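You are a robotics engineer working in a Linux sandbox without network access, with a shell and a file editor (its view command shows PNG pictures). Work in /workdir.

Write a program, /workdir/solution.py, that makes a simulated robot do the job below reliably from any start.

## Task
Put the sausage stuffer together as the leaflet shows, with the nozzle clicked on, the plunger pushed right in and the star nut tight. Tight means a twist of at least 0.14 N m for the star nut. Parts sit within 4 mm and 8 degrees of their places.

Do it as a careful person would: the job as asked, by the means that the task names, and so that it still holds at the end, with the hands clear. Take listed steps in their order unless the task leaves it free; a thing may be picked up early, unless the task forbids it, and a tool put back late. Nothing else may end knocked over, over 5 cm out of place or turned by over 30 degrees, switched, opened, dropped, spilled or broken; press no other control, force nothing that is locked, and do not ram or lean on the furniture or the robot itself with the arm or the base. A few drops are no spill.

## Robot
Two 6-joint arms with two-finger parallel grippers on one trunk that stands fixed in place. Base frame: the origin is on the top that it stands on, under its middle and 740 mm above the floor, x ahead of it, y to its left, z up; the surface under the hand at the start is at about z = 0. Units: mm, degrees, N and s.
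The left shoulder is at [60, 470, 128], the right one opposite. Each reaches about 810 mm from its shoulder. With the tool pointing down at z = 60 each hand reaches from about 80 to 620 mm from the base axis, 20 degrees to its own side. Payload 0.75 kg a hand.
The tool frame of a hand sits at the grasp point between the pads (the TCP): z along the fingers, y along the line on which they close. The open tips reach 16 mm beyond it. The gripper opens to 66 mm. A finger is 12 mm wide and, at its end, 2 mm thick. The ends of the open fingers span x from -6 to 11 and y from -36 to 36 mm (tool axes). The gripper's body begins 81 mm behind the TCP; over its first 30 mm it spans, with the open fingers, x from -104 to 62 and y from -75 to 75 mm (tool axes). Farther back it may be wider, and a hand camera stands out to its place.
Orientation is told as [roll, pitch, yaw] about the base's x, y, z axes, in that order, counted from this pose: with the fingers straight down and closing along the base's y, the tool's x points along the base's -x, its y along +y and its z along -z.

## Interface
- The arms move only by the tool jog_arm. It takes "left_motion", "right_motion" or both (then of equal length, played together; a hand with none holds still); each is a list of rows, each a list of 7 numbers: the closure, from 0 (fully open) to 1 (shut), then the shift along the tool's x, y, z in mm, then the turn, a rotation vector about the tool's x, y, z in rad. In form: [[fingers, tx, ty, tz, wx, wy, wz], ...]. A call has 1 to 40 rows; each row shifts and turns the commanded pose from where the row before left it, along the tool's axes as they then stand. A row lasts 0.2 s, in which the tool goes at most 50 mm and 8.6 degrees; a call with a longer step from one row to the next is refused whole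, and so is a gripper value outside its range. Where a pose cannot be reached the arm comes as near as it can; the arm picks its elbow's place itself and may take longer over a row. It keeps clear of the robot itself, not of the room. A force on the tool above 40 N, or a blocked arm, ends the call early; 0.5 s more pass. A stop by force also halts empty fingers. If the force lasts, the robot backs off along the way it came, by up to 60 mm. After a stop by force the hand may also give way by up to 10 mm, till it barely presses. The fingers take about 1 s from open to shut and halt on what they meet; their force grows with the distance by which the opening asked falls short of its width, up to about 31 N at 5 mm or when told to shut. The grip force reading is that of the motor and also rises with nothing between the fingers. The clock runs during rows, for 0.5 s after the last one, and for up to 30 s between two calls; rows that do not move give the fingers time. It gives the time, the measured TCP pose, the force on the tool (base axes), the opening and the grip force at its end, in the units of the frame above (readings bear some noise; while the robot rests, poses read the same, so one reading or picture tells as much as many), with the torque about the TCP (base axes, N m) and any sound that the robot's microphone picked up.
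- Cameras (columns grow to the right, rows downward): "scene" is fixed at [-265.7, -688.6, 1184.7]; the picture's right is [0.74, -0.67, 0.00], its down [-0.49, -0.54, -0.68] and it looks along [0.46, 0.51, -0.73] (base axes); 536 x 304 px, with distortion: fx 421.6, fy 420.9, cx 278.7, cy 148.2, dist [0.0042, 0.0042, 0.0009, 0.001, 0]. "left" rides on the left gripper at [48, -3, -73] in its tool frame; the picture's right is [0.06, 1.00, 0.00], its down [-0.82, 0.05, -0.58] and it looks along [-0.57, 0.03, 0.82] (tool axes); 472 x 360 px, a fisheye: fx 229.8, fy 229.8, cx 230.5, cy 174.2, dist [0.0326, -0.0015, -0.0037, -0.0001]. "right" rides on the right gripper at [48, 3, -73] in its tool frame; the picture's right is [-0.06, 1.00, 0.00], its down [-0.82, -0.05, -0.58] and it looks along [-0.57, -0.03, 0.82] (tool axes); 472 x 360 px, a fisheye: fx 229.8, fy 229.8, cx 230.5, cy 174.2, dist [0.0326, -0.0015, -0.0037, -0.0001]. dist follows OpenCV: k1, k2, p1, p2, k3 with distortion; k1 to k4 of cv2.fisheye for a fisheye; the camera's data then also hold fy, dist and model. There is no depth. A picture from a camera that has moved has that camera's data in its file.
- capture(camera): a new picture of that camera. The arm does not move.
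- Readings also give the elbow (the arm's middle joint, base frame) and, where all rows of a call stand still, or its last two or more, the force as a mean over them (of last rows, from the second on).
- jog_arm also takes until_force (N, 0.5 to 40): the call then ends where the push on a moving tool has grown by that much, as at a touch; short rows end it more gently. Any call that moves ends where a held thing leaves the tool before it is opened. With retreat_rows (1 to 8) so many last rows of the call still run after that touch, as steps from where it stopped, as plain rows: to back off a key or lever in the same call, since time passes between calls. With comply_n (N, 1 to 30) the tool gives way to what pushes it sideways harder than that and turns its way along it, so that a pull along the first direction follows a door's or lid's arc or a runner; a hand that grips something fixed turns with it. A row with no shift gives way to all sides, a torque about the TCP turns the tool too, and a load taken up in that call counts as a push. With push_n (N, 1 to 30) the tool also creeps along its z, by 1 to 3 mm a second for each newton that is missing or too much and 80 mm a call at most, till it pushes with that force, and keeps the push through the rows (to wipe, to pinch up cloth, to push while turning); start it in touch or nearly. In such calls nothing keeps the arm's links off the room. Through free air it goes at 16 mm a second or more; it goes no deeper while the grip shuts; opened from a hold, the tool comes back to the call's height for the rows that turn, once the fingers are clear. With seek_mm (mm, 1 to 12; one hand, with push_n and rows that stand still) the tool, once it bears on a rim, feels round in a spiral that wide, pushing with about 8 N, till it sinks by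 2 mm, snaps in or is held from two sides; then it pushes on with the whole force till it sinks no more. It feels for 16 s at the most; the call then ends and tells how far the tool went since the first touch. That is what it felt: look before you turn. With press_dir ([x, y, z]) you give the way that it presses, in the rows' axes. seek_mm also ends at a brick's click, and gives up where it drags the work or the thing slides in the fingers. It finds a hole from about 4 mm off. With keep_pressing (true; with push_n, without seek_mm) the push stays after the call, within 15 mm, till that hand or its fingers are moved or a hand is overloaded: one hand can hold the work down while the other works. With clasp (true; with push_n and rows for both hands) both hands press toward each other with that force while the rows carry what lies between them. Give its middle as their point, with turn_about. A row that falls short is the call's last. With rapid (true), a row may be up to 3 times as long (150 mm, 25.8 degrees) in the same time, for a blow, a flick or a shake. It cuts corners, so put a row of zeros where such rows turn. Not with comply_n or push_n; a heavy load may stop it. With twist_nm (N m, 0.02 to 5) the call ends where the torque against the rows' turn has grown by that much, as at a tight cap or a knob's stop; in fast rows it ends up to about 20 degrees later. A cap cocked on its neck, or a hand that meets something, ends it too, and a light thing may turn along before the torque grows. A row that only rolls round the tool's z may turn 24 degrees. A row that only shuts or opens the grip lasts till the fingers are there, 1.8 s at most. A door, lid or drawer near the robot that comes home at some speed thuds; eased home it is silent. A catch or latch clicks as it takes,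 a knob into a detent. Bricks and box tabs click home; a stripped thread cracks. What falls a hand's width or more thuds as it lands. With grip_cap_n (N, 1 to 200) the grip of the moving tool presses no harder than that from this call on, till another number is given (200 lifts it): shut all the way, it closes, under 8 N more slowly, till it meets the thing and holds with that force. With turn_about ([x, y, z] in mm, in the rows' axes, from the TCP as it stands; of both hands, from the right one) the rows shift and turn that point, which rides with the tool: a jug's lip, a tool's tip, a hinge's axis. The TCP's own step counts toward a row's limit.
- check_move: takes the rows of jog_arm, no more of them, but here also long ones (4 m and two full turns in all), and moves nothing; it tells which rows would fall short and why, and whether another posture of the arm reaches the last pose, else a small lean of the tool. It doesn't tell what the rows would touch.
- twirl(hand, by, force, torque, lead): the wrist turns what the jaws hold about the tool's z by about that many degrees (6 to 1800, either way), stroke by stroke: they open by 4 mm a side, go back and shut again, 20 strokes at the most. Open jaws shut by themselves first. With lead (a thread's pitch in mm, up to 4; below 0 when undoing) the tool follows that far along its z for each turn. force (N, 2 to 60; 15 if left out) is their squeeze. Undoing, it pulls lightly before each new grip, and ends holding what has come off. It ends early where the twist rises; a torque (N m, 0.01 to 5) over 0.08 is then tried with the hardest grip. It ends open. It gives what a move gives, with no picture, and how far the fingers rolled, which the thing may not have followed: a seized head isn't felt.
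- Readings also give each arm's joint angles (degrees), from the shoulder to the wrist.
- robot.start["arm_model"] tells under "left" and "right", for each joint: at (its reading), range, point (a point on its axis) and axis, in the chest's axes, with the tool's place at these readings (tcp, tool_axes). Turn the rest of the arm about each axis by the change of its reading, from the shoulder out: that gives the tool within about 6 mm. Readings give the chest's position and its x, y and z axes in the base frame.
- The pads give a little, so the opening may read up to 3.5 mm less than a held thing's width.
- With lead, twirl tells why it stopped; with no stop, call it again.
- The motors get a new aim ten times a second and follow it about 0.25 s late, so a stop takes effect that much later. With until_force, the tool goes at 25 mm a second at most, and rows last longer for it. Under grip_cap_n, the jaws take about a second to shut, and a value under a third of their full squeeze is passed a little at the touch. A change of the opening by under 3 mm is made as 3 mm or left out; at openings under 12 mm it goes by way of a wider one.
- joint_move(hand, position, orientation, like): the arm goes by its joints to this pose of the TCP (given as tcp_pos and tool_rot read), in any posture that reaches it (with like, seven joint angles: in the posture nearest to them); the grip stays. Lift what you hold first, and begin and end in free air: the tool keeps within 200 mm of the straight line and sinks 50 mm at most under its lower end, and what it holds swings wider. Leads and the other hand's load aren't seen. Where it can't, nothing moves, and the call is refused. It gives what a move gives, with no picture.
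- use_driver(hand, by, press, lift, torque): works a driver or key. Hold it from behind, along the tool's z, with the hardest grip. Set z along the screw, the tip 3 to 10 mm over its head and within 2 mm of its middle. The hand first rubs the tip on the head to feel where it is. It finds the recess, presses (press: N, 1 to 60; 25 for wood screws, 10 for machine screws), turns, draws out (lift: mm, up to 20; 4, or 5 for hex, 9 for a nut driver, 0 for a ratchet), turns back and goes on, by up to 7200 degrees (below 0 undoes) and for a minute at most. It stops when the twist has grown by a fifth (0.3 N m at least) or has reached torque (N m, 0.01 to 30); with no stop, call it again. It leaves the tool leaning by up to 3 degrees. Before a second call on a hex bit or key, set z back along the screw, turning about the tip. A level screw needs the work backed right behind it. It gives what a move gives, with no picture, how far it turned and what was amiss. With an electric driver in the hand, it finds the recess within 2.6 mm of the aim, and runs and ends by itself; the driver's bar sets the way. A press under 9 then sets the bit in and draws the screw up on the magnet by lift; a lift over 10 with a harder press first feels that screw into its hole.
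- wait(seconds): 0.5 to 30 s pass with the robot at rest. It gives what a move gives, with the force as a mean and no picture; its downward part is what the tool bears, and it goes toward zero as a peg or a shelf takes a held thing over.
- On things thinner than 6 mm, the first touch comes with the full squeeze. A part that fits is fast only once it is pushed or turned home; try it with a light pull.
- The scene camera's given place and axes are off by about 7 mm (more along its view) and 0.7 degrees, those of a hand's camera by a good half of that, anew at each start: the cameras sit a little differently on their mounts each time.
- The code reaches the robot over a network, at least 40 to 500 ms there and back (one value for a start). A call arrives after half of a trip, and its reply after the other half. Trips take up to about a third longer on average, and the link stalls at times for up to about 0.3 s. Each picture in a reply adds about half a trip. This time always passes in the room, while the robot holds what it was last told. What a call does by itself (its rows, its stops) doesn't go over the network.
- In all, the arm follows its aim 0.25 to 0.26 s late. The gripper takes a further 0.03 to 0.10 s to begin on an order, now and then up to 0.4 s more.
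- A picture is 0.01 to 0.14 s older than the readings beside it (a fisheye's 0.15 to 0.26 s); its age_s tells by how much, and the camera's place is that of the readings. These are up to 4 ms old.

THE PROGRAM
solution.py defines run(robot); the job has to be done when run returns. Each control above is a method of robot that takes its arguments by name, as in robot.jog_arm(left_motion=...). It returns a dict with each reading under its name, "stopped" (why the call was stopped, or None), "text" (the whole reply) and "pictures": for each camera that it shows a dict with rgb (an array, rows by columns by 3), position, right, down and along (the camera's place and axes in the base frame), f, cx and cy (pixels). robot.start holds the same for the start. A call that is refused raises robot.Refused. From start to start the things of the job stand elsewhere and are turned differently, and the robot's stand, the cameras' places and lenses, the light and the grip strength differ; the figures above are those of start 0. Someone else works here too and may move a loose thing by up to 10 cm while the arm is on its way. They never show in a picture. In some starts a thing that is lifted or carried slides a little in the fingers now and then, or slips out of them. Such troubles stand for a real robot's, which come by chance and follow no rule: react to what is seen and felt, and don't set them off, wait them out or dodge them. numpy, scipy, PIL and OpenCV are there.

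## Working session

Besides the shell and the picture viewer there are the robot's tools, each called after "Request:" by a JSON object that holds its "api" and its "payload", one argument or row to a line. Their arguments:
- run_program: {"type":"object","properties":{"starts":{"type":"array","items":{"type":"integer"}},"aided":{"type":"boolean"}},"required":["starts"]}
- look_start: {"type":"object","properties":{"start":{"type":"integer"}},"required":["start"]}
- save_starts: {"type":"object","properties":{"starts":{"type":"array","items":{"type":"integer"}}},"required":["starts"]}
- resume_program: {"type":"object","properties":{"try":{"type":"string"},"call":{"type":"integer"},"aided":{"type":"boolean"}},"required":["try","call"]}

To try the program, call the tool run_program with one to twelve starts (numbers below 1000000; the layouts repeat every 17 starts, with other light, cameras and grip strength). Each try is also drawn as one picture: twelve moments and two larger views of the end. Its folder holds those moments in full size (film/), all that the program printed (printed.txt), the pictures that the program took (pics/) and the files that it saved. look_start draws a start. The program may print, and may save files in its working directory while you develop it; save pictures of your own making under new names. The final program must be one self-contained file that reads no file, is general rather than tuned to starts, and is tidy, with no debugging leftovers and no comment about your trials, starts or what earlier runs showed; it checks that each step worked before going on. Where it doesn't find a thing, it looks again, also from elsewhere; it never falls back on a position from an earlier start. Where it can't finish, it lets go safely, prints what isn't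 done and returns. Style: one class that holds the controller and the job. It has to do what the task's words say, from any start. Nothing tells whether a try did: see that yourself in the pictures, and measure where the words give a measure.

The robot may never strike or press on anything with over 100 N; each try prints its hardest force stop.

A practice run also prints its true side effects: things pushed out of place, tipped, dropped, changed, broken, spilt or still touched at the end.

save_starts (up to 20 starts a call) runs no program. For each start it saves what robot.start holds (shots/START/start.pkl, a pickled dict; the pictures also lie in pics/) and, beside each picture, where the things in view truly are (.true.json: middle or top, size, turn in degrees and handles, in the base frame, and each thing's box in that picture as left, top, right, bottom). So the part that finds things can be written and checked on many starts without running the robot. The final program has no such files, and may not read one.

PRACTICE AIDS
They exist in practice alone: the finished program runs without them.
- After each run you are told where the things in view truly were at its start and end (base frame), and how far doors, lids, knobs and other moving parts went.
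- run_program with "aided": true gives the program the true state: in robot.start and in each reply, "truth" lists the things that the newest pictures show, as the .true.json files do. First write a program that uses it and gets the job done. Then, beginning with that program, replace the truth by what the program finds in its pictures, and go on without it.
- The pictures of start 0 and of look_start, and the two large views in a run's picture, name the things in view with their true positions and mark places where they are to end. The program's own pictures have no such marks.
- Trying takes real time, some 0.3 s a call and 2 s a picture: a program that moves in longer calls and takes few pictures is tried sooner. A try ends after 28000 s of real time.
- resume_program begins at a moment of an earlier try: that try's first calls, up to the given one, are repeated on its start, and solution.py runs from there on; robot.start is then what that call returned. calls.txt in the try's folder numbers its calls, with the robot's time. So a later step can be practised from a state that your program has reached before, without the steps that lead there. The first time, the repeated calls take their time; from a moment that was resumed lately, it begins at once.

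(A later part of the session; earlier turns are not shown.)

```bash
cd /workdir/src; wc -l *.py; cat g_hand.py
```

```text
    79 a_geo.py
   125 b_shape.py
   169 c_find.py
   113 c_things.py
   162 c_vision.py
    87 d_arm.py
   185 e_motion.py
   139 f_look.py
   436 g_hand.py
   375 h_job.py
  1870 total

    def survey(self):
        """Looks over the table for all loose parts, so that the hands keep clear of them."""
        loose = [name for name in PARTS if name not in self.places or self.places[name][2, 3] < BORE_Z - 10]
        views = [self.look(hand, (*spot, 0), 330, slant=20) for hand, spot in LOOKOUTS]
        self.places = {name: pose for name, pose in self.places.items() if name not in loose}
        for name in loose:
            found = search(name, PARTS[name].heights, views, self.hiders())
            if found:
                self.places[name] = found.pose
                self.note(name, found.pose[:3, 3], heading(found.pose[:, 0]), found.support)

    def locate(self, name):
        """Searches for a loose part, first where it was last, till it shows in the middle of a picture."""
        hint, heights = self.places.pop(name, None), PARTS[name].heights
        lookouts = [(hand, spot + self.chance.uniform(-70, 70, 2)) for hand, spot in 2 * LOOKOUTS]
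        if hint is not None:
            lookouts.sort(key=lambda lookout: np.linalg.norm(lookout[1] - hint[:2, 3]))
            heights += (hint[2, 3],) * int(hint[2, 3] > heights[-1] + 10)
        for count in range(2 * len(lookouts)):
            if hint is None and not lookouts:
                break
            hand, spot = lookouts.pop(0) if hint is None else ("left" if hint[1, 3] > 0 else "right", hint[:2, 3])
            way = np.r_[spot, 0] - SHOULDER[hand]
            if hint is not None and PARTS[name].sides == 1:    # a long part fits between the fingers lengthwise
                way = hint[:3, 0] * np.sign(hint[:3, 0] @ way)
            swing, slant = min(count, 3) * self.chance.uniform(-10, 10), 15
            if hint is not None and name == "lever" and count > 1:    # on its edge it hardly shows from above
                swing, slant = self.chance.choice((-60, 60)), 40
            view = self.look(hand, (*spot, 0), 300, heading(way) + swing, slant)
            found = search(name, heights, [view], self.hiders())
            hint = found.pose if found else None
            if found: self.note("located", view, found, name)  # self.note(
            if found and np.linalg.norm(hint[:2, 3] - spot) < 40:
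                self.places[name], self.wood = hint, top_view([view], "wood", 4, [])
                return
        raise Setback(f"the {name} was not found")

    def orient(self, *hands):
        """Measures these hands against the base, and what they hold against them. Gives the views."""
        views = []
        for hand in hands:
            view = self.snap(hand)
            model = view.pose
            view.slack = view.slack + spread(1.5, 0.4)
            if self.sight_base(view, learn=False):
                self.arms[hand].bias = view.pose @ inv(model)
                self.note("bias", dd(inv(self.tool(hand)) @ self.arms[hand].bias @ self.tool(hand)))
            views.append(view)
        if self.arms[hands[0]].load:
            self.gauge(hands[0], views)
        return views

    def measure(self, name, views, doubt):
        """Measures a part that stands near its known place, and tells whether it was there."""
        found = match(SHAPES[name], self.places[name], views, self.hiders(name) + self.loads(), doubt)
        self.note("part", views, found, name, dd(inv(self.seat(name)) @ found.pose))
        if found.support > 0.5 and found.weight > 15:
            self.places[name] = found.pose
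        return found.support > 0.5 and found.weight > 15

    # ------------------------------------------------------------ taking and holding

    def fingers(self, hand, width):
        """Opens or shuts the grip to this width."""
        arm = self.arms[hand]
        arm.closure = 1 - width / OPENING
        self.reading = self.robot.jog_arm(**{hand + "_motion": [[arm.closure, 0, 0, 0, 0, 0, 0]] * 3})

    def holds(self, name, hand, goals=()):
        """The tool's poses on a part with which a hand can bring it to these poses, the best first."""
        part, options = PARTS[name], []
        facings = [part.facing] if goals or part.sides > 1 else [0, 180]
        for spot, facing, lean in itertools.product(part.spots, facings, range(-10, 41, 5)):
            hold = holding(spot, facing, lean, part.depth)
            cost = abs(spot - part.spots[0]) / 30 + ((lean - part.lean) / 15) ** 2
            options.append(Record(hold=hold, cost=cost + max((self.strain(hand, goal @ hold) for goal in goals), default=0)))
        return sorted((option for option in options if option.cost < np.inf), key=lambda option: option.cost)

    def grips(self, name, hand, place, holds, rolls=(0,)):
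        """The ways in which a hand reaches a part at this place with these holds, the best first.

        `take` is the tool's pose on the lying part; it differs from `hold` by a turn that the part's symmetry allows.
        """
        part, plans = PARTS[name], []
        for option, roll, side in itertools.product(holds, rolls, range(part.sides)):
            take = turn(Z, 360 * side / part.sides) @ turn(X, roll) @ option.hold
            cost = option.cost + (roll / (15 if part.round else 4)) ** 2 + max(self.strain(hand, shift(z=z) @ place @ take) for z in (0, 60))
            if cost < np.inf:
                plans.append(Record(cost=cost, hold=option.hold, take=take, tool=place @ take))
        return sorted(plans, key=lambda plan: plan.cost)

    def first_clear(self, name, hand, plans, least, later=()):
        """The first of these grips that leaves the hand so many mm of room, and more toward the `later` things; or None."""
        gape = PARTS[name].gape
        return next((plan for plan in plans if apart(hand_shapes(plan.tool, gape), later) > least + 12
                     and self.clearance(hand, plan.tool, gape, name, -least - 4) > least), None)

    def plan_grip(self, name, hand, holds, later=()):
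        """The best way to take a part from where it lies with one of these holds, or None."""
        part, place = PARTS[name], self.places[name]
        plans = self.grips(name, hand, place, holds, range(-30, 31, 5) if part.round else range(-20, 21, 5))
        feet = [TIP + (x, side * y, 0) for x in (-8, 0, 8) for y in np.linspace(part.width / 2 + 4, part.gape / 2 + 6, 3) for side in (1, -1)]
        for plan in plans if place[2, 3] - part.depth < 16 else ():
            plan.cost += 20 * plan_at(self.wood, apply(plan.tool, feet)).mean()
        plans = sorted(plans, key=lambda plan: plan.cost + self.wary * self.chance.uniform(0, 2))[:80]
        return self.first_clear(name, hand, plans[:30], 6, later) or self.first_clear(name, hand, plans, -4, later)

    def spot(self, name, hand, doubt):
        """Measures a lying part again from where the hand stands, and makes sure that it shows no better elsewhere."""
        view, hiders = self.snap(hand), self.hiders(name)
        found = recognise(name, self.places[name], view, hiders, doubt)
        self.note("spot", view, found, name)
        rival = PARTS[name].sides == 1 and found.support < 0.8 and search(name, [found.pose[2, 3]], [view], hiders)
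        outdone = rival and rival.support > found.support + 0.08 and np.linalg.norm((rival.pose - found.pose)[:3, 3]) > 10
        sunken = apply(found.pose, SHAPES[name].skin)[:, 2].min() < -8
        fallen = name in TOPPLERS and tilt_of(found.pose) > FALLEN    # it is seen from the side, in the hand's shadow
        if outdone or sunken or found.weight < 12 or found.support + 0.4 * found.likeness < (0.65 if fallen else 0.82):
            raise Setback(f"the {name} has moved")
        self.places[name] = found.pose

    def hover(self, name, hand, tool):
        """Brings the open hand over the pose in which it is to take a part, and measures the part from there."""
        self.fingers(hand, OPENING)
        self.travel(hand, raised(hand, tool, self.places[name][2, 3] + 85))
        self.spot(name, hand, spread((6, 5, 5), (0.1 if PARTS[name].round else 3, 2, 3)))

    def grasp(self, name, hand, take, gape, width):
        """Lowers the hovering hand to a pose in the part's axes, watching the part, and shuts it on that width."""
        self.fingers(hand, gape)
        for height in (38, 4):
            tool = self.places[name] @ take
            goal = shift(*height * unit(Z - tool[2, 1] * tool[:3, 1])) @ tool    # the way down lies midway between the fingers
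            self.glide(hand, goal, speed=15)
            self.settle(hand, goal, TIP, (1.0, 1.5))
            self.spot(name, hand, spread(2, (0.1 if PARTS[name].round else 1.5, 1, 1.5)))
        self.arms[hand].touching = True
        self.settle(hand, self.places[name] @ take, TIP, (1.2, 0.8), tries=6)
        if apply(self.tool(hand), TIP)[2] > apply(self.places[name] @ take, TIP)[2] + 4:
            raise Setback(f"the fingers land on something by the {name}")
        self.fingers(hand, 0)
        self.note("shut", self.reading[hand + "_grip_width"], self.reading[hand + "_finger_force"], dd(inv(self.places[name] @ take) @ self.tool(hand)))
        if abs(self.reading[hand + "_grip_width"] - width) > 5:
            raise Setback(f"the {name} is not between the fingers")

    def take_up(self, name, hand, pose, height):
        """Lifts the part that the hand has shut on, and that lies in this pose."""
        arm, here = self.arms[hand], self.tool(hand)
        if arm.source is None or pose[2, 3] < BORE_Z - 10:    # what comes off the base is not to be laid back there
            arm.source = here
        del self.places[name]
        arm.load, arm.grip, arm.touching = name, inv(here) @ pose, False
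        arm.grip[1, 3] = 0
        arm.first_grip = arm.grip
        self.glide(hand, shift(z=height) @ here, speed=15)

    def pick(self, name, hand, plan, holds):
        """Takes a part and lifts it. The plan is made anew, with one of these holds, once the hand has seen it closely."""
        self.note("plan", plan.cost, dd(plan.hold), dd(plan.take))
        self.hover(name, hand, plan.tool)
        first, plan = plan, self.plan_grip(name, hand, holds) or plan
        if angle(first.tool[:3, 1], plan.tool[:3, 1]) > 45:
            self.hover(name, hand, plan.tool)
        self.note("replan", plan.cost, dd(plan.hold), dd(plan.take))
        self.grasp(name, hand, plan.take, PARTS[name].gape, PARTS[name].width)
        self.take_up(name, hand, self.places[name] @ plan.take @ inv(plan.hold), 60)
        self.gauge(hand, [self.snap(hand)])

    def gripping(self, hand):
        return abs(self.reading[hand + "_grip_width"] - PARTS[self.arms[hand].load].width) < 5

    def swing(self, hand):
        """By how many degrees the held part has swung about the pads since it was taken."""
        arm = self.arms[hand]
        return np.degrees(untwist(arm.grip @ inv(arm.first_grip))[4])

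    def sight_load(self, hand, views):
        """Measures how the held part sits in the fingers, and tells whether it shows there."""
        arm, tool = self.arms[hand], self.tool(hand)
        part, body = PARTS[arm.load], SHAPES[arm.load]
        if not self.gripping(hand):
            raise Setback(f"the {arm.load} has slipped out")
        if len(views) == 1:
            views[0].slack = np.zeros((6, 6))
        slip = spread((2.5, 1, 2.5), (0.1 if part.round else 1, 3, 1 if part.sides == 1 else 6))
        found = match(body, tool @ arm.grip, views, self.hiders(), slip)
        self.note("gauge", views, found, arm.load, self.reading[hand + "_grip_width"], dd(inv(tool @ arm.grip) @ found.pose))
        if found.support < 0.7:
            swings = range(-105, 106, 15) if part.sides == 1 and found.support < part.shows + 0.08 else [0]
            farther = max((match(body, tool @ swung(arm.grip, swing), views, self.hiders(), 9 * slip) for swing in swings),
                          key=lambda fitted: fitted.weight * fitted.support)
            self.note("gauge9", views, farther, arm.load, len(swings), dd(inv(tool @ arm.grip) @ farther.pose))
            found = farther if farther.support > found.support + 0.06 else found
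        if found.support >= part.shows:
            arm.grip = inv(tool) @ found.pose
        return found.support >= part.shows

    def gauge(self, hand, views):
        """Measures the held part, and makes sure that it still sits about as it was taken."""
        if not self.sight_load(hand, views):
            raise Setback(f"the {self.arms[hand].load} does not show in the fingers")
        if abs(self.swing(hand)) > ASKEW:
            raise Setback(f"the {self.arms[hand].load} has swung in the fingers")

    def held(self, hand, seat):
        """The held part's pose in the axes of a seat."""
        return inv(seat) @ self.tool(hand) @ self.arms[hand].grip

    def bring(self, hand, goal, point=(0, 0, 0), within=(0.7, 1.5)):
        """Brings a point of the held part to where it is in this pose."""
        grip = self.arms[hand].grip
        if np.linalg.norm(apply(self.held(hand, goal), point) - point) > 5:
            self.glide(hand, goal @ inv(grip), speed=10)
        self.settle(hand, goal @ inv(grip), apply(grip, point), within)
        self.note("bring", dd(self.held(hand, goal)), apply(self.held(hand, goal), point) - point, self.reading[hand + "_force"])

    def release(self, hand, width=None):
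        """Lets go of the held part and draws the hand up from it."""
        arm, here = self.arms[hand], self.tool(hand)
        name, arm.load = arm.load, None
        self.places[name] = here @ arm.grip
        self.press(hand, here, TIP, np.zeros(3))
        self.fingers(hand, width or PARTS[name].gape)
        if abs(here[2, 1]) > 0.3:    # one finger lies under the part
            self.glide(hand, here @ shift(z=-25), speed=8)
        self.withdraw(hand)

    def withdraw(self, hand):
        """Draws a hand straight up into free air, where it opens if it is empty."""
        arm, here = self.arms[hand], self.tool(hand)
        arm.touching, arm.way_out = False, None
        self.glide(hand, raised(hand, here, min(here[2, 3] + 70, 170)), speed=12)
        if not arm.load:
            self.fingers(hand, OPENING)

    def bare_poses(self, name, hands):
        """Poses for a part on the bare table, with their margins: between the arms for two hands, else on the hand's own side."""
        part, poses = PARTS[name], []
        middle = np.array([290, 320 * np.mean([SIDE[hand] for hand in hands]), 0])
        views = [self.look(hand, middle + ahead * X, 380, slant=20) for hand, ahead in zip(hands, (-40, 40))]
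        self.wood = np.maximum(self.wood, top_view(views, "wood", 4, []))
        bare = cv2.morphologyEx(np.uint8(top_view(views, "table", 0, self.hiders(name)) > 0.4), cv2.MORPH_CLOSE, np.ones((3, 3)))
        room = cv2.distanceTransform(bare, cv2.DIST_L2, 3) * CELL
        for x, y in middle[:2] + list(itertools.product(range(-165, 166, 15), range(-150, 151, 15))):
            for yaw in range(0, 360 // part.sides, 15) if plan_at(room, (x, y))[0] > 30 else ():
                pose = shift(x, y, -SHAPES[name].skin[:, 2].min()) @ turn(Z, yaw)
                poses.append((pose, min(plan_at(room, apply(pose, SHAPES[name].skin[::3])).min(), plan_at(room, (x, y))[0] - 25)))
        return [(pose, margin) for pose, margin in poses if margin > 5]

    def free_spot(self, name, giver, gives, taker, takes, later=()):
        """The giver's grip on a part at a free spot, where the taker can have it with one of its holds."""
        poses, options = self.bare_poses(name, (giver, taker)), []
        for k in self.chance.permutation(len(poses))[:2400 // PARTS[name].sides]:
            pose, margin = poses[k]
            given = self.grips(name, giver, pose, gives)
            taken = given and self.grips(name, taker, pose, takes)
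            if taken:
                options.append((40 / margin + given[0].cost + taken[0].cost, given[:15], taken[:15]))
        for least in (9, 0):
            for _, given, taken in sorted(options, key=lambda option: option[0])[:120]:
                plan = self.first_clear(name, giver, given, least)
                if plan and self.first_clear(name, taker, taken, least, later):
                    self.note("relay", _, least, dd(plan.tool @ inv(plan.hold)), dd(plan.hold))
                    return plan
        raise Setback(f"there is no room to lay the {name} down")

    def tilts(self, name, hand, level, facing):
        """The tool's poses, by their tilt about the x of a level frame, in which a hand can hold a fallen part there."""
        poses = {}
        for tilt in range(-45, 46, 5):
            pose = level @ turn(X, tilt) @ holding(0, facing, 0, 3)
            wrist = apply(pose, WRIST.skin[::5])
            if (max(self.strain(hand, shift(z=z) @ pose) for z in (0, 60)) < 6
                    and (wrist[:, 2] > np.where(plan_at(self.wood, wrist) > 0.5, REST_HEIGHT, 8)).all()
                    and self.clearance(hand, pose, TOPPLERS[name].gape, name, -8) > 6):
                poses[tilt] = pose
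        return poses

    def roll_back(self, name):
        """Takes a fallen part and rolls it toward the right way up. Where there is too little room, it goes to a free spot."""
        part, place = TOPPLERS[name], self.places[name]
        fall = tilt_of(place)
        level = shift(*apply(place, part.point)) @ turn(Z, heading(np.cross(Z, place[:3, 2]) if fall < 160 else place[:3, 0]))
        starts, hand, facing = max(((self.tilts(name, hand, level, facing), hand, facing) for hand in SIDE for facing in part.facings),
                                   key=lambda option: len(option[0]))
        ends, cramped = starts, not starts or max(starts) - min(starts) < min(fall - 15, 60)
        self.note("roll", hand, facing, list(starts))
        if cramped and name == "plunger":    # it cannot be carried by its head, but its rod is square
            self.places[name] = min((place @ turn(X, roll) for roll in (0, 90, -90)), key=tilt_of)
            heads = [Record(hold=holding(part.point[0], facing, 0, 3), cost=0.0) for facing in part.facings]
            return self.move_aside(name, "right", heads)
        if not starts:
            raise Setback(f"the {name} has fallen out of reach")
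        if cramped:    # a hand tilts best sideways, at half its reach
            spots = [pose[:3, 3] for pose, _ in sorted(self.bare_poses(name, (hand,)), key=lambda spot: -spot[1])[::4]]
            levels = [shift(*spot[:2], level[2, 3]) @ turn(Z, heading(spot - SHOULDER[hand]) + yaw) for spot in spots for yaw in (0, 180)
                      if 310 < np.linalg.norm((spot - SHOULDER[hand])[:2]) < 460]
            ends = max([starts, *(self.tilts(name, hand, level, facing) for level in levels[:30])], key=len)
        start, end = starts[max(starts)], ends[min(ends, key=lambda tilt: abs(fall + tilt - max(starts)))]
        end = shift(z=max(0, -apply(end @ inv(start) @ place, SHAPES[name].skin)[:, 2].min())) @ end
        self.note("rolling", max(starts), list(ends), end[:3, 3])
        self.hover(name, hand, start)
        self.grasp(name, hand, inv(place) @ start, part.gape, part.width)
        self.take_up(name, hand, self.places[name], 14)
        if ends is not starts:
            self.travel(hand, shift(z=50) @ end)
        self.glide(hand, shift(z=14) @ end, speed=15, point=TIP)
        self.sink(hand, TIP, apply(end, TIP)[2] - 1, 2)
        self.release(hand, part.gape)

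    def attitude(self, name):
        """Looks at a lying part closely from several sides, and gives its fit."""
        place, hiders = self.places[name], self.hiders(name)
        middle, hand = place[:3, 3], "left" if place[1, 3] > 0 else "right"
        outward = middle - SHOULDER[hand]
        along = heading(place[:3, 0] * np.sign(place[:3, 0] @ outward))
        if name == "plunger":
            views = [self.look(hand, apply(place, PIN), 170, along + swing, 25) for swing in (-20, 20)]
        elif name == "lever":
            views = [self.look(hand, middle, 210, along + swing, 45) for swing in (-50, 50)]
        else:
            views = [self.look(hand, middle, 150, heading(outward) + swing, slant) for swing, slant in ((-45, 45), (0, 10), (45, 45))]
        found = {"plunger": plunger_attitude, "lever": lever_attitude, "nut": nut_attitude}[name](place, views, hiders)
        self.note("attitude", views, Record(**{"weight": 0, **vars(found)}), name, tilt_of(found.pose))
        return found

    def find(self, name):
        """Finds a loose part. The lever may lean, and after a setback any part may have fallen over; then it is set right."""
        for _ in range(6):
            self.locate(name)
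            if not (name == "lever" or self.wary and name in TOPPLERS) or self.places[name][2, 3] > BORE_Z:
                return
            found = self.attitude(name)
            if found.support < TOPPLERS[name].shows:
                del self.places[name]
                continue
            self.places[name] = found.pose
            if tilt_of(found.pose) < FALLEN:
                return
            self.roll_back(name)
        raise Setback(f"the {name} does not lie the right way up")

    def fetch(self, name, hand, goals):
        """Gets a part into a hand, so that it can bring it to these poses; if need be, the other hand passes it on."""
        arm, other, holds = self.arms[hand], OTHER[hand], self.holds(name, hand, goals)
        if not holds:
            raise Setback(f"the place of the {name} is out of reach")
        if (arm.load and self.sight_load(hand, [self.snap(hand)]) and abs(self.swing(hand)) < ASKEW
                and max(self.strain(hand, goal @ inv(arm.grip)) for goal in goals) < np.inf):
            return
        self.empty_hands()
        for _ in range(3):
            self.find(name)
            plan = self.plan_grip(name, hand, holds)
            if plan and (plan.cost < holds[0].cost + 10 or not self.plan_grip(name, other, self.holds(name, other))):
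                return self.pick(name, hand, plan, holds)
            self.pass_on(name, other, hand, holds)
        raise Setback(f"the {name} cannot be passed on")

    def pass_on(self, name, hand, taker, holds, later=()):
        """Lays a part on a free spot of the table, where the taker can have it with one of these holds."""
        arm = self.arms[hand]
        plans = filter(None, (self.plan_grip(name, hand, [option]) for option in self.holds(name, hand)))
        plans = sorted(plans, key=lambda plan: plan.cost)[:10]
        if not plans:
            self.survey()    # what seems to bar the way may have gone
            raise Setback(f"the {name} lies out of reach")
        spot = self.free_spot(name, hand, plans, taker, holds[:8], later)
        plan, pose = next(plan for plan in plans if plan.hold is spot.hold), spot.tool @ inv(spot.hold)
        self.pick(name, hand, plan, [plan])
        self.travel(hand, shift(z=65) @ pose @ inv(arm.grip))
        self.orient(hand)
        self.lay_down(hand, pose @ inv(arm.grip))

    def move_aside(self, name, hand, holds, later=()):
        """Moves a part to a free spot on this hand's side; from beyond its reach, the other hand brings it halfway."""
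        if self.plan_grip(name, hand, self.holds(name, hand)):
            self.pass_on(name, hand, hand, holds, later)
        else:
            self.pass_on(name, OTHER[hand], hand, self.holds(name, hand))

    def lay_down(self, hand, tool):
        """Lowers the held part on the table, where it lies when the tool is at this pose, and lets it go."""
        arm = self.arms[hand]
        pose = tool @ arm.grip
        self.bring(hand, shift(z=45) @ pose, within=(3, 4))
        self.bring(hand, shift(z=7) @ pose, within=(3, 3))
        self.sink(hand, arm.grip[:3, 3], pose[2, 3] - 2, 2)
        self.note("laid", dd(self.held(hand, pose)))
        self.release(hand)

    def swing_back(self, hand):
        """Stands the hanging end of a swung part where it lay, and leans the part over about it till it is nearly level.

        Tells whether the arm can do so.
        """
        arm = self.arms[hand]
        skin, grips = SHAPES[arm.load].skin, [swung(arm.grip, back) for back in np.linspace(0, -self.swing(hand), 9)]
        foot = skin[apply(arm.source @ grips[4], skin)[:, 2].argmin()]
        place = apply(arm.source @ grips[-1], foot) * (1, 1, 0)
        tools = [shift(*place - apply(arm.source @ grip, foot)) @ arm.source for grip in grips]
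        if max(self.strain(hand, tool) for tool in tools) == np.inf:
            return False
        self.travel(hand, raised(hand, tools[0], tools[0][2, 3] + 45))
        self.glide(hand, shift(z=18) @ tools[0], speed=10)
        self.sink(hand, apply(arm.grip, foot), -8, 2)
        lower = shift(z=self.tool(hand)[2, 3] - tools[0][2, 3] - 3)
        self.note("stands", self.swing(hand), lower[2, 3], self.reading[hand + "_force"])
        for grip, tool in zip(grips, tools):
            if (lower @ tool)[2, 3] > arm.source[2, 3] + 8:
                self.glide(hand, lower @ tool, speed=8)
                arm.grip = grip
                self.note("leans", self.swing(hand), dd(inv(lower @ tool) @ self.tool(hand)), self.reading[hand + "_force"])
        return True

    def feel_down(self, hand):
        """Lowers a part that may hang any way over where it was taken from, and lets go where it first bears."""
        source = self.arms[hand].source
        self.glide(hand, raised(hand, self.tool(hand), 240), speed=15)
        self.travel(hand, raised(hand, source, 240))
        for height in source[2, 3] + np.arange(165, 0, -15):
            self.glide(hand, raised(hand, source, height), speed=10)
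            if not self.sink(hand, (0, 0, 0), height - 17, 3):
                break
        self.release(hand)

    def empty_hands(self):
        """Lays what the hands hold back where it was taken from."""
        for hand, arm in self.arms.items():
            if not arm.load:
                continue
            if self.sight_load(hand, [self.snap(hand)]) and (abs(self.swing(hand)) < ASKEW or self.swing_back(hand)):
                self.travel(hand, raised(hand, arm.source, arm.source[2, 3] + 65))
                self.lay_down(hand, arm.source)
            else:
                self.feel_down(hand)
```

```bash
cd /workdir/src; cat h_job.py
```

```text
    # ------------------------------------------------------------ the job

    def seat(self, name):
        """Where a part belongs; the lever's place goes with the plunger's pin."""
        base = self.places["base"]
        if name == "lever":
            return base @ lever_seat(apply(inv(base) @ self.places["plunger"], PIN))
        return base @ SEATS[name]

    def sits(self, name, views, doubt, mm, degrees):
        """Measures a part, and tells whether it sits in its place within so many mm and degrees."""
        shows = self.measure(name, views, doubt)
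        miss = inv(self.seat(name)) @ self.places[name]
        axes = {"barrel": [X], "nozzle": [X], "nut": [Z]}.get(name, [X, Z])
        return shows and np.linalg.norm(miss[:3, 3]) < mm and max(angle(miss[:3, :3] @ axis, axis) for axis in axes) < degrees

    def look_over(self, name, hand):
        """Views of a part's place from two sides."""
        target = self.seat(name)[:3, 3]
        self.park(OTHER[hand])
        return [self.look(hand, target, 230, heading(target - SHOULDER[hand]) + swing, 35) for swing in (-35, 35)]

    def check(self, name, views, doubt, mm=3.0, degrees=4.0):
        """Makes sure that a part sits in its place; in doubt, it is looked at again."""
        if not (self.sits(name, views, doubt, mm, degrees) or self.sits(name, self.look_over(name, views[0].hand), 4 * doubt, mm, degrees)):
            raise Setback(f"the {name} does not sit in its place")

    def fit_barrel(self):
        """Lowers the barrel with the front cradle between its collar and its shoulder."""
        hand, seat = "left", self.seat("barrel")
        arm, neck = self.arms[hand], (-57, 0, 0)
        self.fetch("barrel", hand, [seat, shift(z=60) @ seat])
        seat = self.seat("barrel")
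        self.travel(hand, seat @ shift(5, 0, 72) @ inv(arm.grip))
        self.orient(hand)
        self.bring(hand, seat @ shift(5, 0, 55), within=(1.5, 3))
        self.bring(hand, seat @ shift(2, 0, 31), neck)
        self.orient(hand)
        arm.touching = True
        # The shoulder feels along the cradle till the collar is past its top, then leaves it to clear the slot's floor.
        self.glide(hand, seat @ shift(-2, 0, 30) @ inv(arm.grip), speed=5)
        self.note("down", dd(self.held(hand, seat)), self.reading[hand + "_force"])
        self.sink(hand, apply(arm.grip, neck), seat[2, 3] + 21, 3, -2 * seat[:3, 0])
        self.orient(hand)
        self.note("down", dd(self.held(hand, seat)), self.reading[hand + "_force"])
        if apply(self.held(hand, seat), neck)[2] > 23:
            raise Setback("the barrel's collar rests on the cradle")
        for height in (19.5, 6):
            self.glide(hand, seat @ shift(1.2, 0, height) @ inv(arm.grip), speed=5)
            self.note("down", dd(self.held(hand, seat)), self.reading[hand + "_force"])
        for side in (-1, 1, -1):
            self.sink(hand, arm.grip[:3, 3], seat[2, 3] - 3, 3, 1.5 * side * seat[:3, 0])
            self.orient(hand)
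            self.note("down", dd(self.held(hand, seat)), self.reading[hand + "_force"])
            if apply(self.held(hand, seat), neck)[2] < 2.2:
                self.release(hand)
                return self.check("barrel", self.orient(hand), spread(2, (0.1, 1.5, 1)), degrees=2.0)
        raise Setback("the barrel jams in the cradles")

    def fit_nozzle(self):
        """Pushes the nozzle on the barrel's outlet, harder and harder, till it clicks."""
        hand, seat = "left", self.seat("nozzle")
        arm, mouth = self.arms[hand], (42.5, 0, 0)
        if self.clicked and not arm.load:
            return
        self.fetch("nozzle", hand, [seat, seat @ shift(-30, 0, 30)])
        seat = self.seat("nozzle")
        self.travel(hand, seat @ shift(-45, 0, 25) @ inv(arm.grip))
        self.orient(hand)
        self.bring(hand, seat @ shift(-26, 0, 0), mouth, (1, 1))
        self.orient(hand)
        self.bring(hand, seat @ shift(-19, 0, 0), mouth, (0.9, 0.9))
        arm.way_out, self.clicked = -35 * seat[:3, 0], False
        for depth in (16, 13, 10, 7):
            self.settle(hand, seat @ shift(-depth) @ inv(arm.grip), apply(arm.grip, mouth), (0.8, 0.8), tries=3, spare=np.inf)
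            arm.touching = True
            self.note("enter", depth, dd(self.held(hand, seat)), self.reading[hand + "_force"])
        for force in (7, 11, 15, 18, 21, 24, 27, 30):
            depth, clicked = self.held(hand, seat)[0, 3], self.clicked
            self.press(hand, seat @ shift(min(depth + 2, 0)) @ inv(arm.grip), apply(arm.grip, mouth), force * seat[:3, 0] - force / 10 * Z)
            self.note("push", force, dd(self.held(hand, seat)), self.reading[hand + "_force"])
            along, *aside = apply(self.held(hand, seat), mouth) - mouth
            if clicked or force >= 11 and along < -10 or np.hypot(*aside) > 3.5:
                break
        if not self.clicked:
            raise Setback("the nozzle does not click on")
        self.release(hand)

    def check_nozzle(self):
        seat = self.seat("nozzle")
        view = self.look("left", apply(seat, (45, 0, 0)), 190, heading(seat[:, 0]) + 50, 30)
        self.check("barrel", [view], spread(1.5, (0.1, 0.7, 0.7)), 4.0)
        self.check("nozzle", [view], spread(2.5, (0.1, 1.5, 1.5)), 3.5, 6.0)

    def fit_plunger(self):
        """Lays the plunger's rod in the guide and slides its head into the barrel, watched by the other hand."""
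        hand, watcher, seat = "right", "left", self.seat("plunger")
        arm, head, entry = self.arms[hand], (-108, 0, 0), shift(133, 0, 0.2)
        self.fetch("plunger", hand, [seat @ entry @ shift(z=50), seat @ entry @ shift(-55)])
        self.mark("plungerheld")
        seat = self.seat("plunger")
        entry = seat @ entry
        self.travel(hand, entry @ shift(z=65) @ inv(arm.grip))
        self.orient(hand)
        self.bring(hand, entry @ shift(z=45), within=(1.5, 3))
        self.aim_at(watcher, apply(entry, (-100, 0, 0)), 210, heading(seat[:, 0]) + 70, 45)
        self.orient(hand, watcher)
        self.bring(hand, entry @ shift(z=18), (-68, 0, 0))
        self.sink(hand, apply(arm.grip, (-68, 0, 0)), seat[2, 3] + 4, 3)
        arm.touching = False
        for _ in range(2):
            self.bring(hand, entry @ shift(*head) @ turn(Y, -1.5) @ inv(shift(*head)), head, (1.0, 1.0))
            self.orient(hand, watcher)
        # The head enters with the shoulder at rest, whose friction would make it jump.
        for depth in (2, 5, 8, 11, 14):
            self.settle(hand, entry @ shift(-depth) @ inv(arm.grip), apply(arm.grip, head), (0.8, 0.8), tries=3, spare=np.inf)
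            arm.touching = depth > 4
            self.note("enter", depth, dd(self.held(hand, entry)), apply(self.held(hand, entry), head) - head, self.reading[hand + "_force"])
        for depth in (20, 29, 40):
            arm.way_out = seat[:3, 0] * depth
            self.glide(hand, entry @ shift(-depth) @ inv(arm.grip), speed=5)
            self.note("slide", depth, dd(self.held(hand, entry)), self.reading[hand + "_force"])
            if self.held(hand, entry)[0, 3] > 7 - depth:
                break
        self.orient(hand, watcher)
        self.note("in", dd(self.held(hand, entry)), self.reading[hand + "_force"])
        arm.way_out = -seat[:3, 0] * self.held(hand, entry)[0, 3]
        if self.held(hand, entry)[0, 3] > -28:
            raise Setback("the plunger's head catches on the barrel")
        self.release(hand)

    def push_plunger(self):
        """Pushes the plunger right in, with the fingers against the end of its rod."""
        hand, seat = "right", self.seat("plunger")
        arm, pusher = self.arms[hand], upright((108, 0, -6), 180, 22) @ shift(1.3, 0, -16)
        out = (inv(seat) @ self.places["plunger"])[0, 3]
        self.travel(hand, seat @ shift(out + 15, 0, 45) @ pusher)
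        self.measure("plunger", self.orient(hand), SLIDING)
        out = max((inv(seat) @ self.places["plunger"])[0, 3], 1)
        self.fingers(hand, 6)
        self.glide(hand, seat @ shift(out + 10) @ pusher, speed=12)
        self.settle(hand, seat @ shift(out + 10) @ pusher, TIP, (1.5, 1.5))
        for depth in np.linspace(out, 1, int(out / 25) + 2):
            self.glide(hand, seat @ shift(depth) @ pusher, speed=8)
            self.places["plunger"] = seat @ shift(depth)
            self.note("shove", depth, dd(inv(seat) @ self.tool(hand) @ inv(pusher)), self.reading[hand + "_force"])
        arm.touching = True
        for force in (4, 8):
            self.press(hand, seat @ shift(-1) @ pusher, TIP, -force * seat[:3, 0])
            self.note("shove", force, dd(inv(seat) @ self.tool(hand) @ inv(pusher)), self.reading[hand + "_force"])
        self.press(hand, self.tool(hand), TIP, np.zeros(3))
        arm.touching = False
        self.glide(hand, seat @ shift(15) @ pusher, speed=10)
        self.glide(hand, seat @ shift(15, 0, 45) @ pusher, speed=15)
        self.fingers(hand, OPENING)
        self.check("plunger", self.orient(hand), SLIDING, 3.0, 6.0)

    def onto_stud(self, hand, seat, mouth):
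        """Lines the mouth of the held part's hole up over the stud, by the cameras of both hands, and sinks it on.

        A part that lands on the stud's tip slides outward, so the aim lies a little inward.
        """
        arm, tip = self.arms[hand], apply(self.places["base"], STUD)
        axes = turn(Z, heading(tip - SHOULDER[hand]))[:3, :3]
        asides = [(-0.6, 0, 0), (-0.6, 0, 0), (-1.8, 0, 0), (-0.6, 1.3, 0), (-0.6, -1.3, 0), (0.7, 0, 0)]
        for aside in asides[:1] + list(self.chance.permutation(asides[1:])) if self.wary else asides:
            aim = tip + axes @ aside
            hover = shift(*aim - apply(seat, mouth)) @ seat
            for height, within in ((10, (1, 2)), (4, (0.4, 1.5)), (4, (0.3, 1.5)), (4, (0.3, 1.5))):
                self.bring(hand, shift(z=height) @ hover, mouth, within)
                self.orient(hand, OTHER[hand])
                miss = apply(self.tool(hand) @ arm.grip, mouth) - aim
                self.note("over", miss)
                if np.hypot(*miss[:2]) < 0.7 and 1 < miss[2] < 7:
                    break
            ends = []
            for force in (0, 2.5, -2.5, 2.5, -2.5):    # on the stud, it does not yield to a push from either side
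                self.sink(hand, apply(arm.grip, mouth), tip[2] - 7, 2, force * axes[:, 1])
                ends.append(apply(self.tool(hand) @ arm.grip, mouth)[:2])
                self.note("wig", force, apply(self.tool(hand) @ arm.grip, mouth) - tip)
                caught = len(ends) > 2 and np.linalg.norm(ends[-1] - ends[-2]) < 2.5
                if caught:
                    break
            self.sink(hand, apply(arm.grip, mouth), tip[2] - 7, 2)
            self.orient(hand, OTHER[hand])
            miss = apply(self.tool(hand) @ arm.grip, mouth) - tip
            self.note("on", miss)
            if caught and miss[2] < -3 and np.hypot(*miss[:2]) < 3:
                return
            arm.touching = False
            self.glide(hand, shift(z=12) @ self.tool(hand), speed=8)
        raise Setback(f"the {arm.load} does not go on the stud")

    def fit_lever(self):
        """Sinks the lever's hole on the stud, then its slot on the plunger's pin."""
        goals = [shift(z=height) @ self.seat("lever") for height in (0, 50)]
        hand = "right" if any(option.cost < 1.5 for option in self.holds("lever", "right", goals)) else "left"
        arm, watcher, stud = self.arms[hand], OTHER[hand], apply(self.places["base"], STUD)
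        if self.wary:    # the pin may have been shifted
            self.measure("plunger", self.look_over("plunger", watcher), SLIDING)
        self.fetch("lever", hand, goals)
        self.mark("leverheld")
        seat = self.seat("lever")
        self.travel(hand, shift(z=65) @ seat @ inv(arm.grip))
        self.orient(hand)
        self.bring(hand, shift(z=40) @ seat, HOLE, (1.5, 3))
        self.aim_at(watcher, stud, 190, slant=50)
        self.orient(hand, watcher)
        self.onto_stud(hand, seat @ turn(Y, -2), HOLE)
        for force in (0, 2.5, -2.5, 2.5):    # eased from side to side, the slot finds the pin
            if self.held(hand, seat)[2, 3] > 4:
                self.sink(hand, arm.grip[:3, 3], seat[2, 3] + 1, 3, force * seat[:3, 1])
        self.orient(hand, watcher)
        self.note("down", dd(self.held(hand, seat)), self.reading[hand + "_force"])
        if self.held(hand, seat)[2, 3] > 12:
            raise Setback("the lever does not go down on the pin")
        self.release(hand, 34)
        self.check("lever", self.orient(hand, watcher), TIPPING, 14.0, 10.5)

    def check_lever(self):
        """Makes sure that lever and plunger are in place. If the plunger has been drawn out, the lever pushes it back."""
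        views = self.look_over("lever", "right")
        home = self.sits("plunger", views, SLIDING, 2.3, 6.0)
        self.check("lever", views, TIPPING, 10.0, 10.5)
        if home:
            return
        plans = [(hand, self.plan_grip("lever", hand, self.holds("lever", hand))) for hand in SIDE]
        if not any(plan for _, plan in plans):
            raise Setback("the lever is out of reach")
        hand, plan = min(plans, key=lambda entry: entry[1].cost if entry[1] else np.inf)
        self.hover("lever", hand, plan.tool)
        self.grasp("lever", hand, plan.take, PARTS["lever"].gape, PARTS["lever"].width)
        base = self.places["base"]
        self.places.update(plunger=base @ SEATS["plunger"], lever=base @ SEATS["lever"])
        for force in (4, 7):
            self.press(hand, self.places["lever"] @ plan.take, TIP, -force * self.places["lever"][:3, 1])
        self.press(hand, self.tool(hand), TIP, np.zeros(3))
        self.fingers(hand, 34)
        self.withdraw(hand)
        self.check("plunger", self.look_over("lever", "right"), SLIDING, 3.5, 6.0)

    def nut_plan(self):
        """The hand that is nearer to the stud, the nut's seat as it faces that hand, and the ends of a stroke."""
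        middle = self.seat("nut")[:3, 3]
        hand = min(SIDE, key=lambda hand: np.linalg.norm(middle - SHOULDER[hand]))
        seat = shift(*middle) @ turn(Z, heading(middle - SHOULDER[hand]))
        return hand, seat, [shift(z=15) @ seat @ turn(Z, side * SWING) for side in (1, -1)]

    def clear_nut(self):
        """Gets the nut to the side of the hand that is to turn it, before the other parts bar the way."""
        hand, _, ends = self.nut_plan()
        holds = self.holds("nut", hand, ends)
        later = [(SHAPES[name], self.places["base"] @ SEATS[name]) for name in ("nozzle", "plunger", "lever")]
        self.empty_hands()
        for _ in range(4):
            self.find("nut")
            if SIDE[hand] * self.places["nut"][1, 3] > 140 and self.plan_grip("nut", hand, holds, later):
                return
            self.move_aside("nut", hand, holds, later)
        raise Setback("the nut finds no place to wait")

    def start_nut(self):
        """Sinks the nut on the stud and gives it a first turn."""
        hand, seat, ends = self.nut_plan()
        arm, watcher, stud = self.arms[hand], OTHER[hand], apply(self.places["base"], STUD)
        self.fetch("nut", hand, ends)
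        self.mark("nutheld")
        seat = seat @ turn(Z, -20 * SIDE[hand])
        self.travel(hand, shift(z=60) @ seat @ inv(arm.grip))
        self.orient(hand)
        self.bring(hand, shift(z=35) @ seat, HUB, (1.5, 3))
        self.aim_at(watcher, stud, 190, heading(-seat[:, 0]) - 35 * SIDE[hand], 60)
        self.orient(hand, watcher)
        self.onto_stud(hand, seat, HUB)
        self.glide(hand, frame(ends[1][:3, :3], (self.tool(hand) @ arm.grip)[:3, 3]) @ inv(arm.grip), speed=15, point=arm.grip[:3, 3])
        self.release(hand, 44)
        self.check("nut", self.orient(hand, watcher), spread((2, 2, 3), (2, 2, 20)), 11.0, 8.0)

    def tighten_nut(self):
        """Turns the nut down stroke by stroke, till its twist is well beyond what the arm's own friction shows."""
        hand, seat, ends = self.nut_plan()
        arm, hold = self.arms[hand], self.holds("nut", hand, ends)[0].hold

        def tool_at(swing):
            return frame(seat[:3, :3], self.places["nut"][:3, 3]) @ turn(Z, swing) @ hold

        def swing_to(swing):
            self.glide(hand, tool_at(swing), speed=21, point=inv(hold)[:3, 3])
            return self.reading[hand + "_torque"][2]

        self.travel(hand, shift(z=45) @ tool_at(SWING))
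        self.spot("nut", hand, spread(3, (0.3, 0.3, 20)))
        swing_to(SWING)
        idle, twists = swing_to(-SWING), [0.0]
        for stroke in range(50):
            self.fingers(hand, 44)
            arm.touching = False
            swing_to(SWING)
            if stroke % 3 == 0:
                self.spot("nut", hand, spread(1.5, (0.3, 0.3, 20)))
            self.settle(hand, tool_at(SWING), TIP, (1.5, 2), tries=5)
            self.fingers(hand, 0)
            arm.touching = True
            down = self.places["nut"][2, 3] < seat[2, 3] + 2.5
            twists.append(0.0)
            for swing in np.linspace(SWING, -SWING, 9 if down else 2)[1:]:
                twists[-1] = max(twists[-1], swing_to(swing) - idle)
                if twists[-1] > FIRM:
                    break
            self.note("stroke", stroke, twists[-1], idle, self.places["nut"][2, 3] - seat[2, 3], self.reading[hand + "_grip_width"])
            if down and min(twists[-2:]) > TIGHT + 0.06:
                break
        self.fingers(hand, 44)
        self.withdraw(hand)
        if twists[-1] < TIGHT:
            raise Setback("the nut does not come tight")
        self.check("nut", self.orient(hand), spread(2, (1, 1, 20)), 4.0)

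    def run(self):
        steps = ((self.find_base, "finding the base"), (self.survey, "finding the parts"),
                 (self.fit_barrel, "seating the barrel"), (self.clear_nut, "moving the nut aside"),
                 (self.fit_nozzle, "clicking the nozzle on"), (self.check_nozzle, "checking the nozzle"),
                 (self.fit_plunger, "putting the plunger in"), (self.push_plunger, "pushing the plunger right in"),
                 (self.fit_lever, "putting the lever on"), (self.check_lever, "checking lever and plunger"),
                 (self.start_nut, "starting the nut"), (self.tighten_nut, "tightening the nut"),
                 (self.check_nozzle, "checking the nozzle again"), (self.check_lever, "checking lever and plunger again"))
        for index, (step, what) in enumerate(steps):
            if index < getattr(self, "done", 0): continue  # self.note(
            if not self.attempt(step, what):
                print("Not done:", ", ".join(what for _, what in steps[index:]))
                break
            self.done = index + 1  # self.note(
            self.mark(step.__name__ + "2" * (index > 11))
        else:
            print("The stuffer is put together.")
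        self.attempt(self.finish, "clearing the hands")

    def attempt(self, step, what):
        """Does a step, again after each setback, and tells whether it worked in the end."""
        for count in range(ATTEMPTS):
            self.wary = count > 0
            try:
                if count:
                    self.recover()
                if count and count % 2 == 0:    # a fresh grip may do better
                    self.empty_hands()
                step()
                return True
            except (Setback, self.robot.Refused) as setback:
                print(f"Setback while {what}: {setback}")
        return False

    def recover(self):
        """Takes stock of what the hands still hold, and brings them out into free air."""
        for hand, arm in self.arms.items():
            if arm.load and not self.gripping(hand):
                self.places[arm.load], arm.load = self.tool(hand) @ arm.grip, None
            if not arm.load:
                self.fingers(hand, min(max(self.reading[hand + "_grip_width"] + 12, 40), OPENING))
            elif arm.way_out is not None:
                self.glide(hand, shift(*arm.way_out) @ self.tool(hand), speed=5)
            self.withdraw(hand)

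    def finish(self):
        """Lays down whatever is still held and parks both hands."""
        if any(arm.load or arm.touching for arm in self.arms.values()):
            self.recover()
            self.empty_hands()
        for hand in SIDE:
            self.park(hand)


def run(robot):
    Assembler(robot).run()
```

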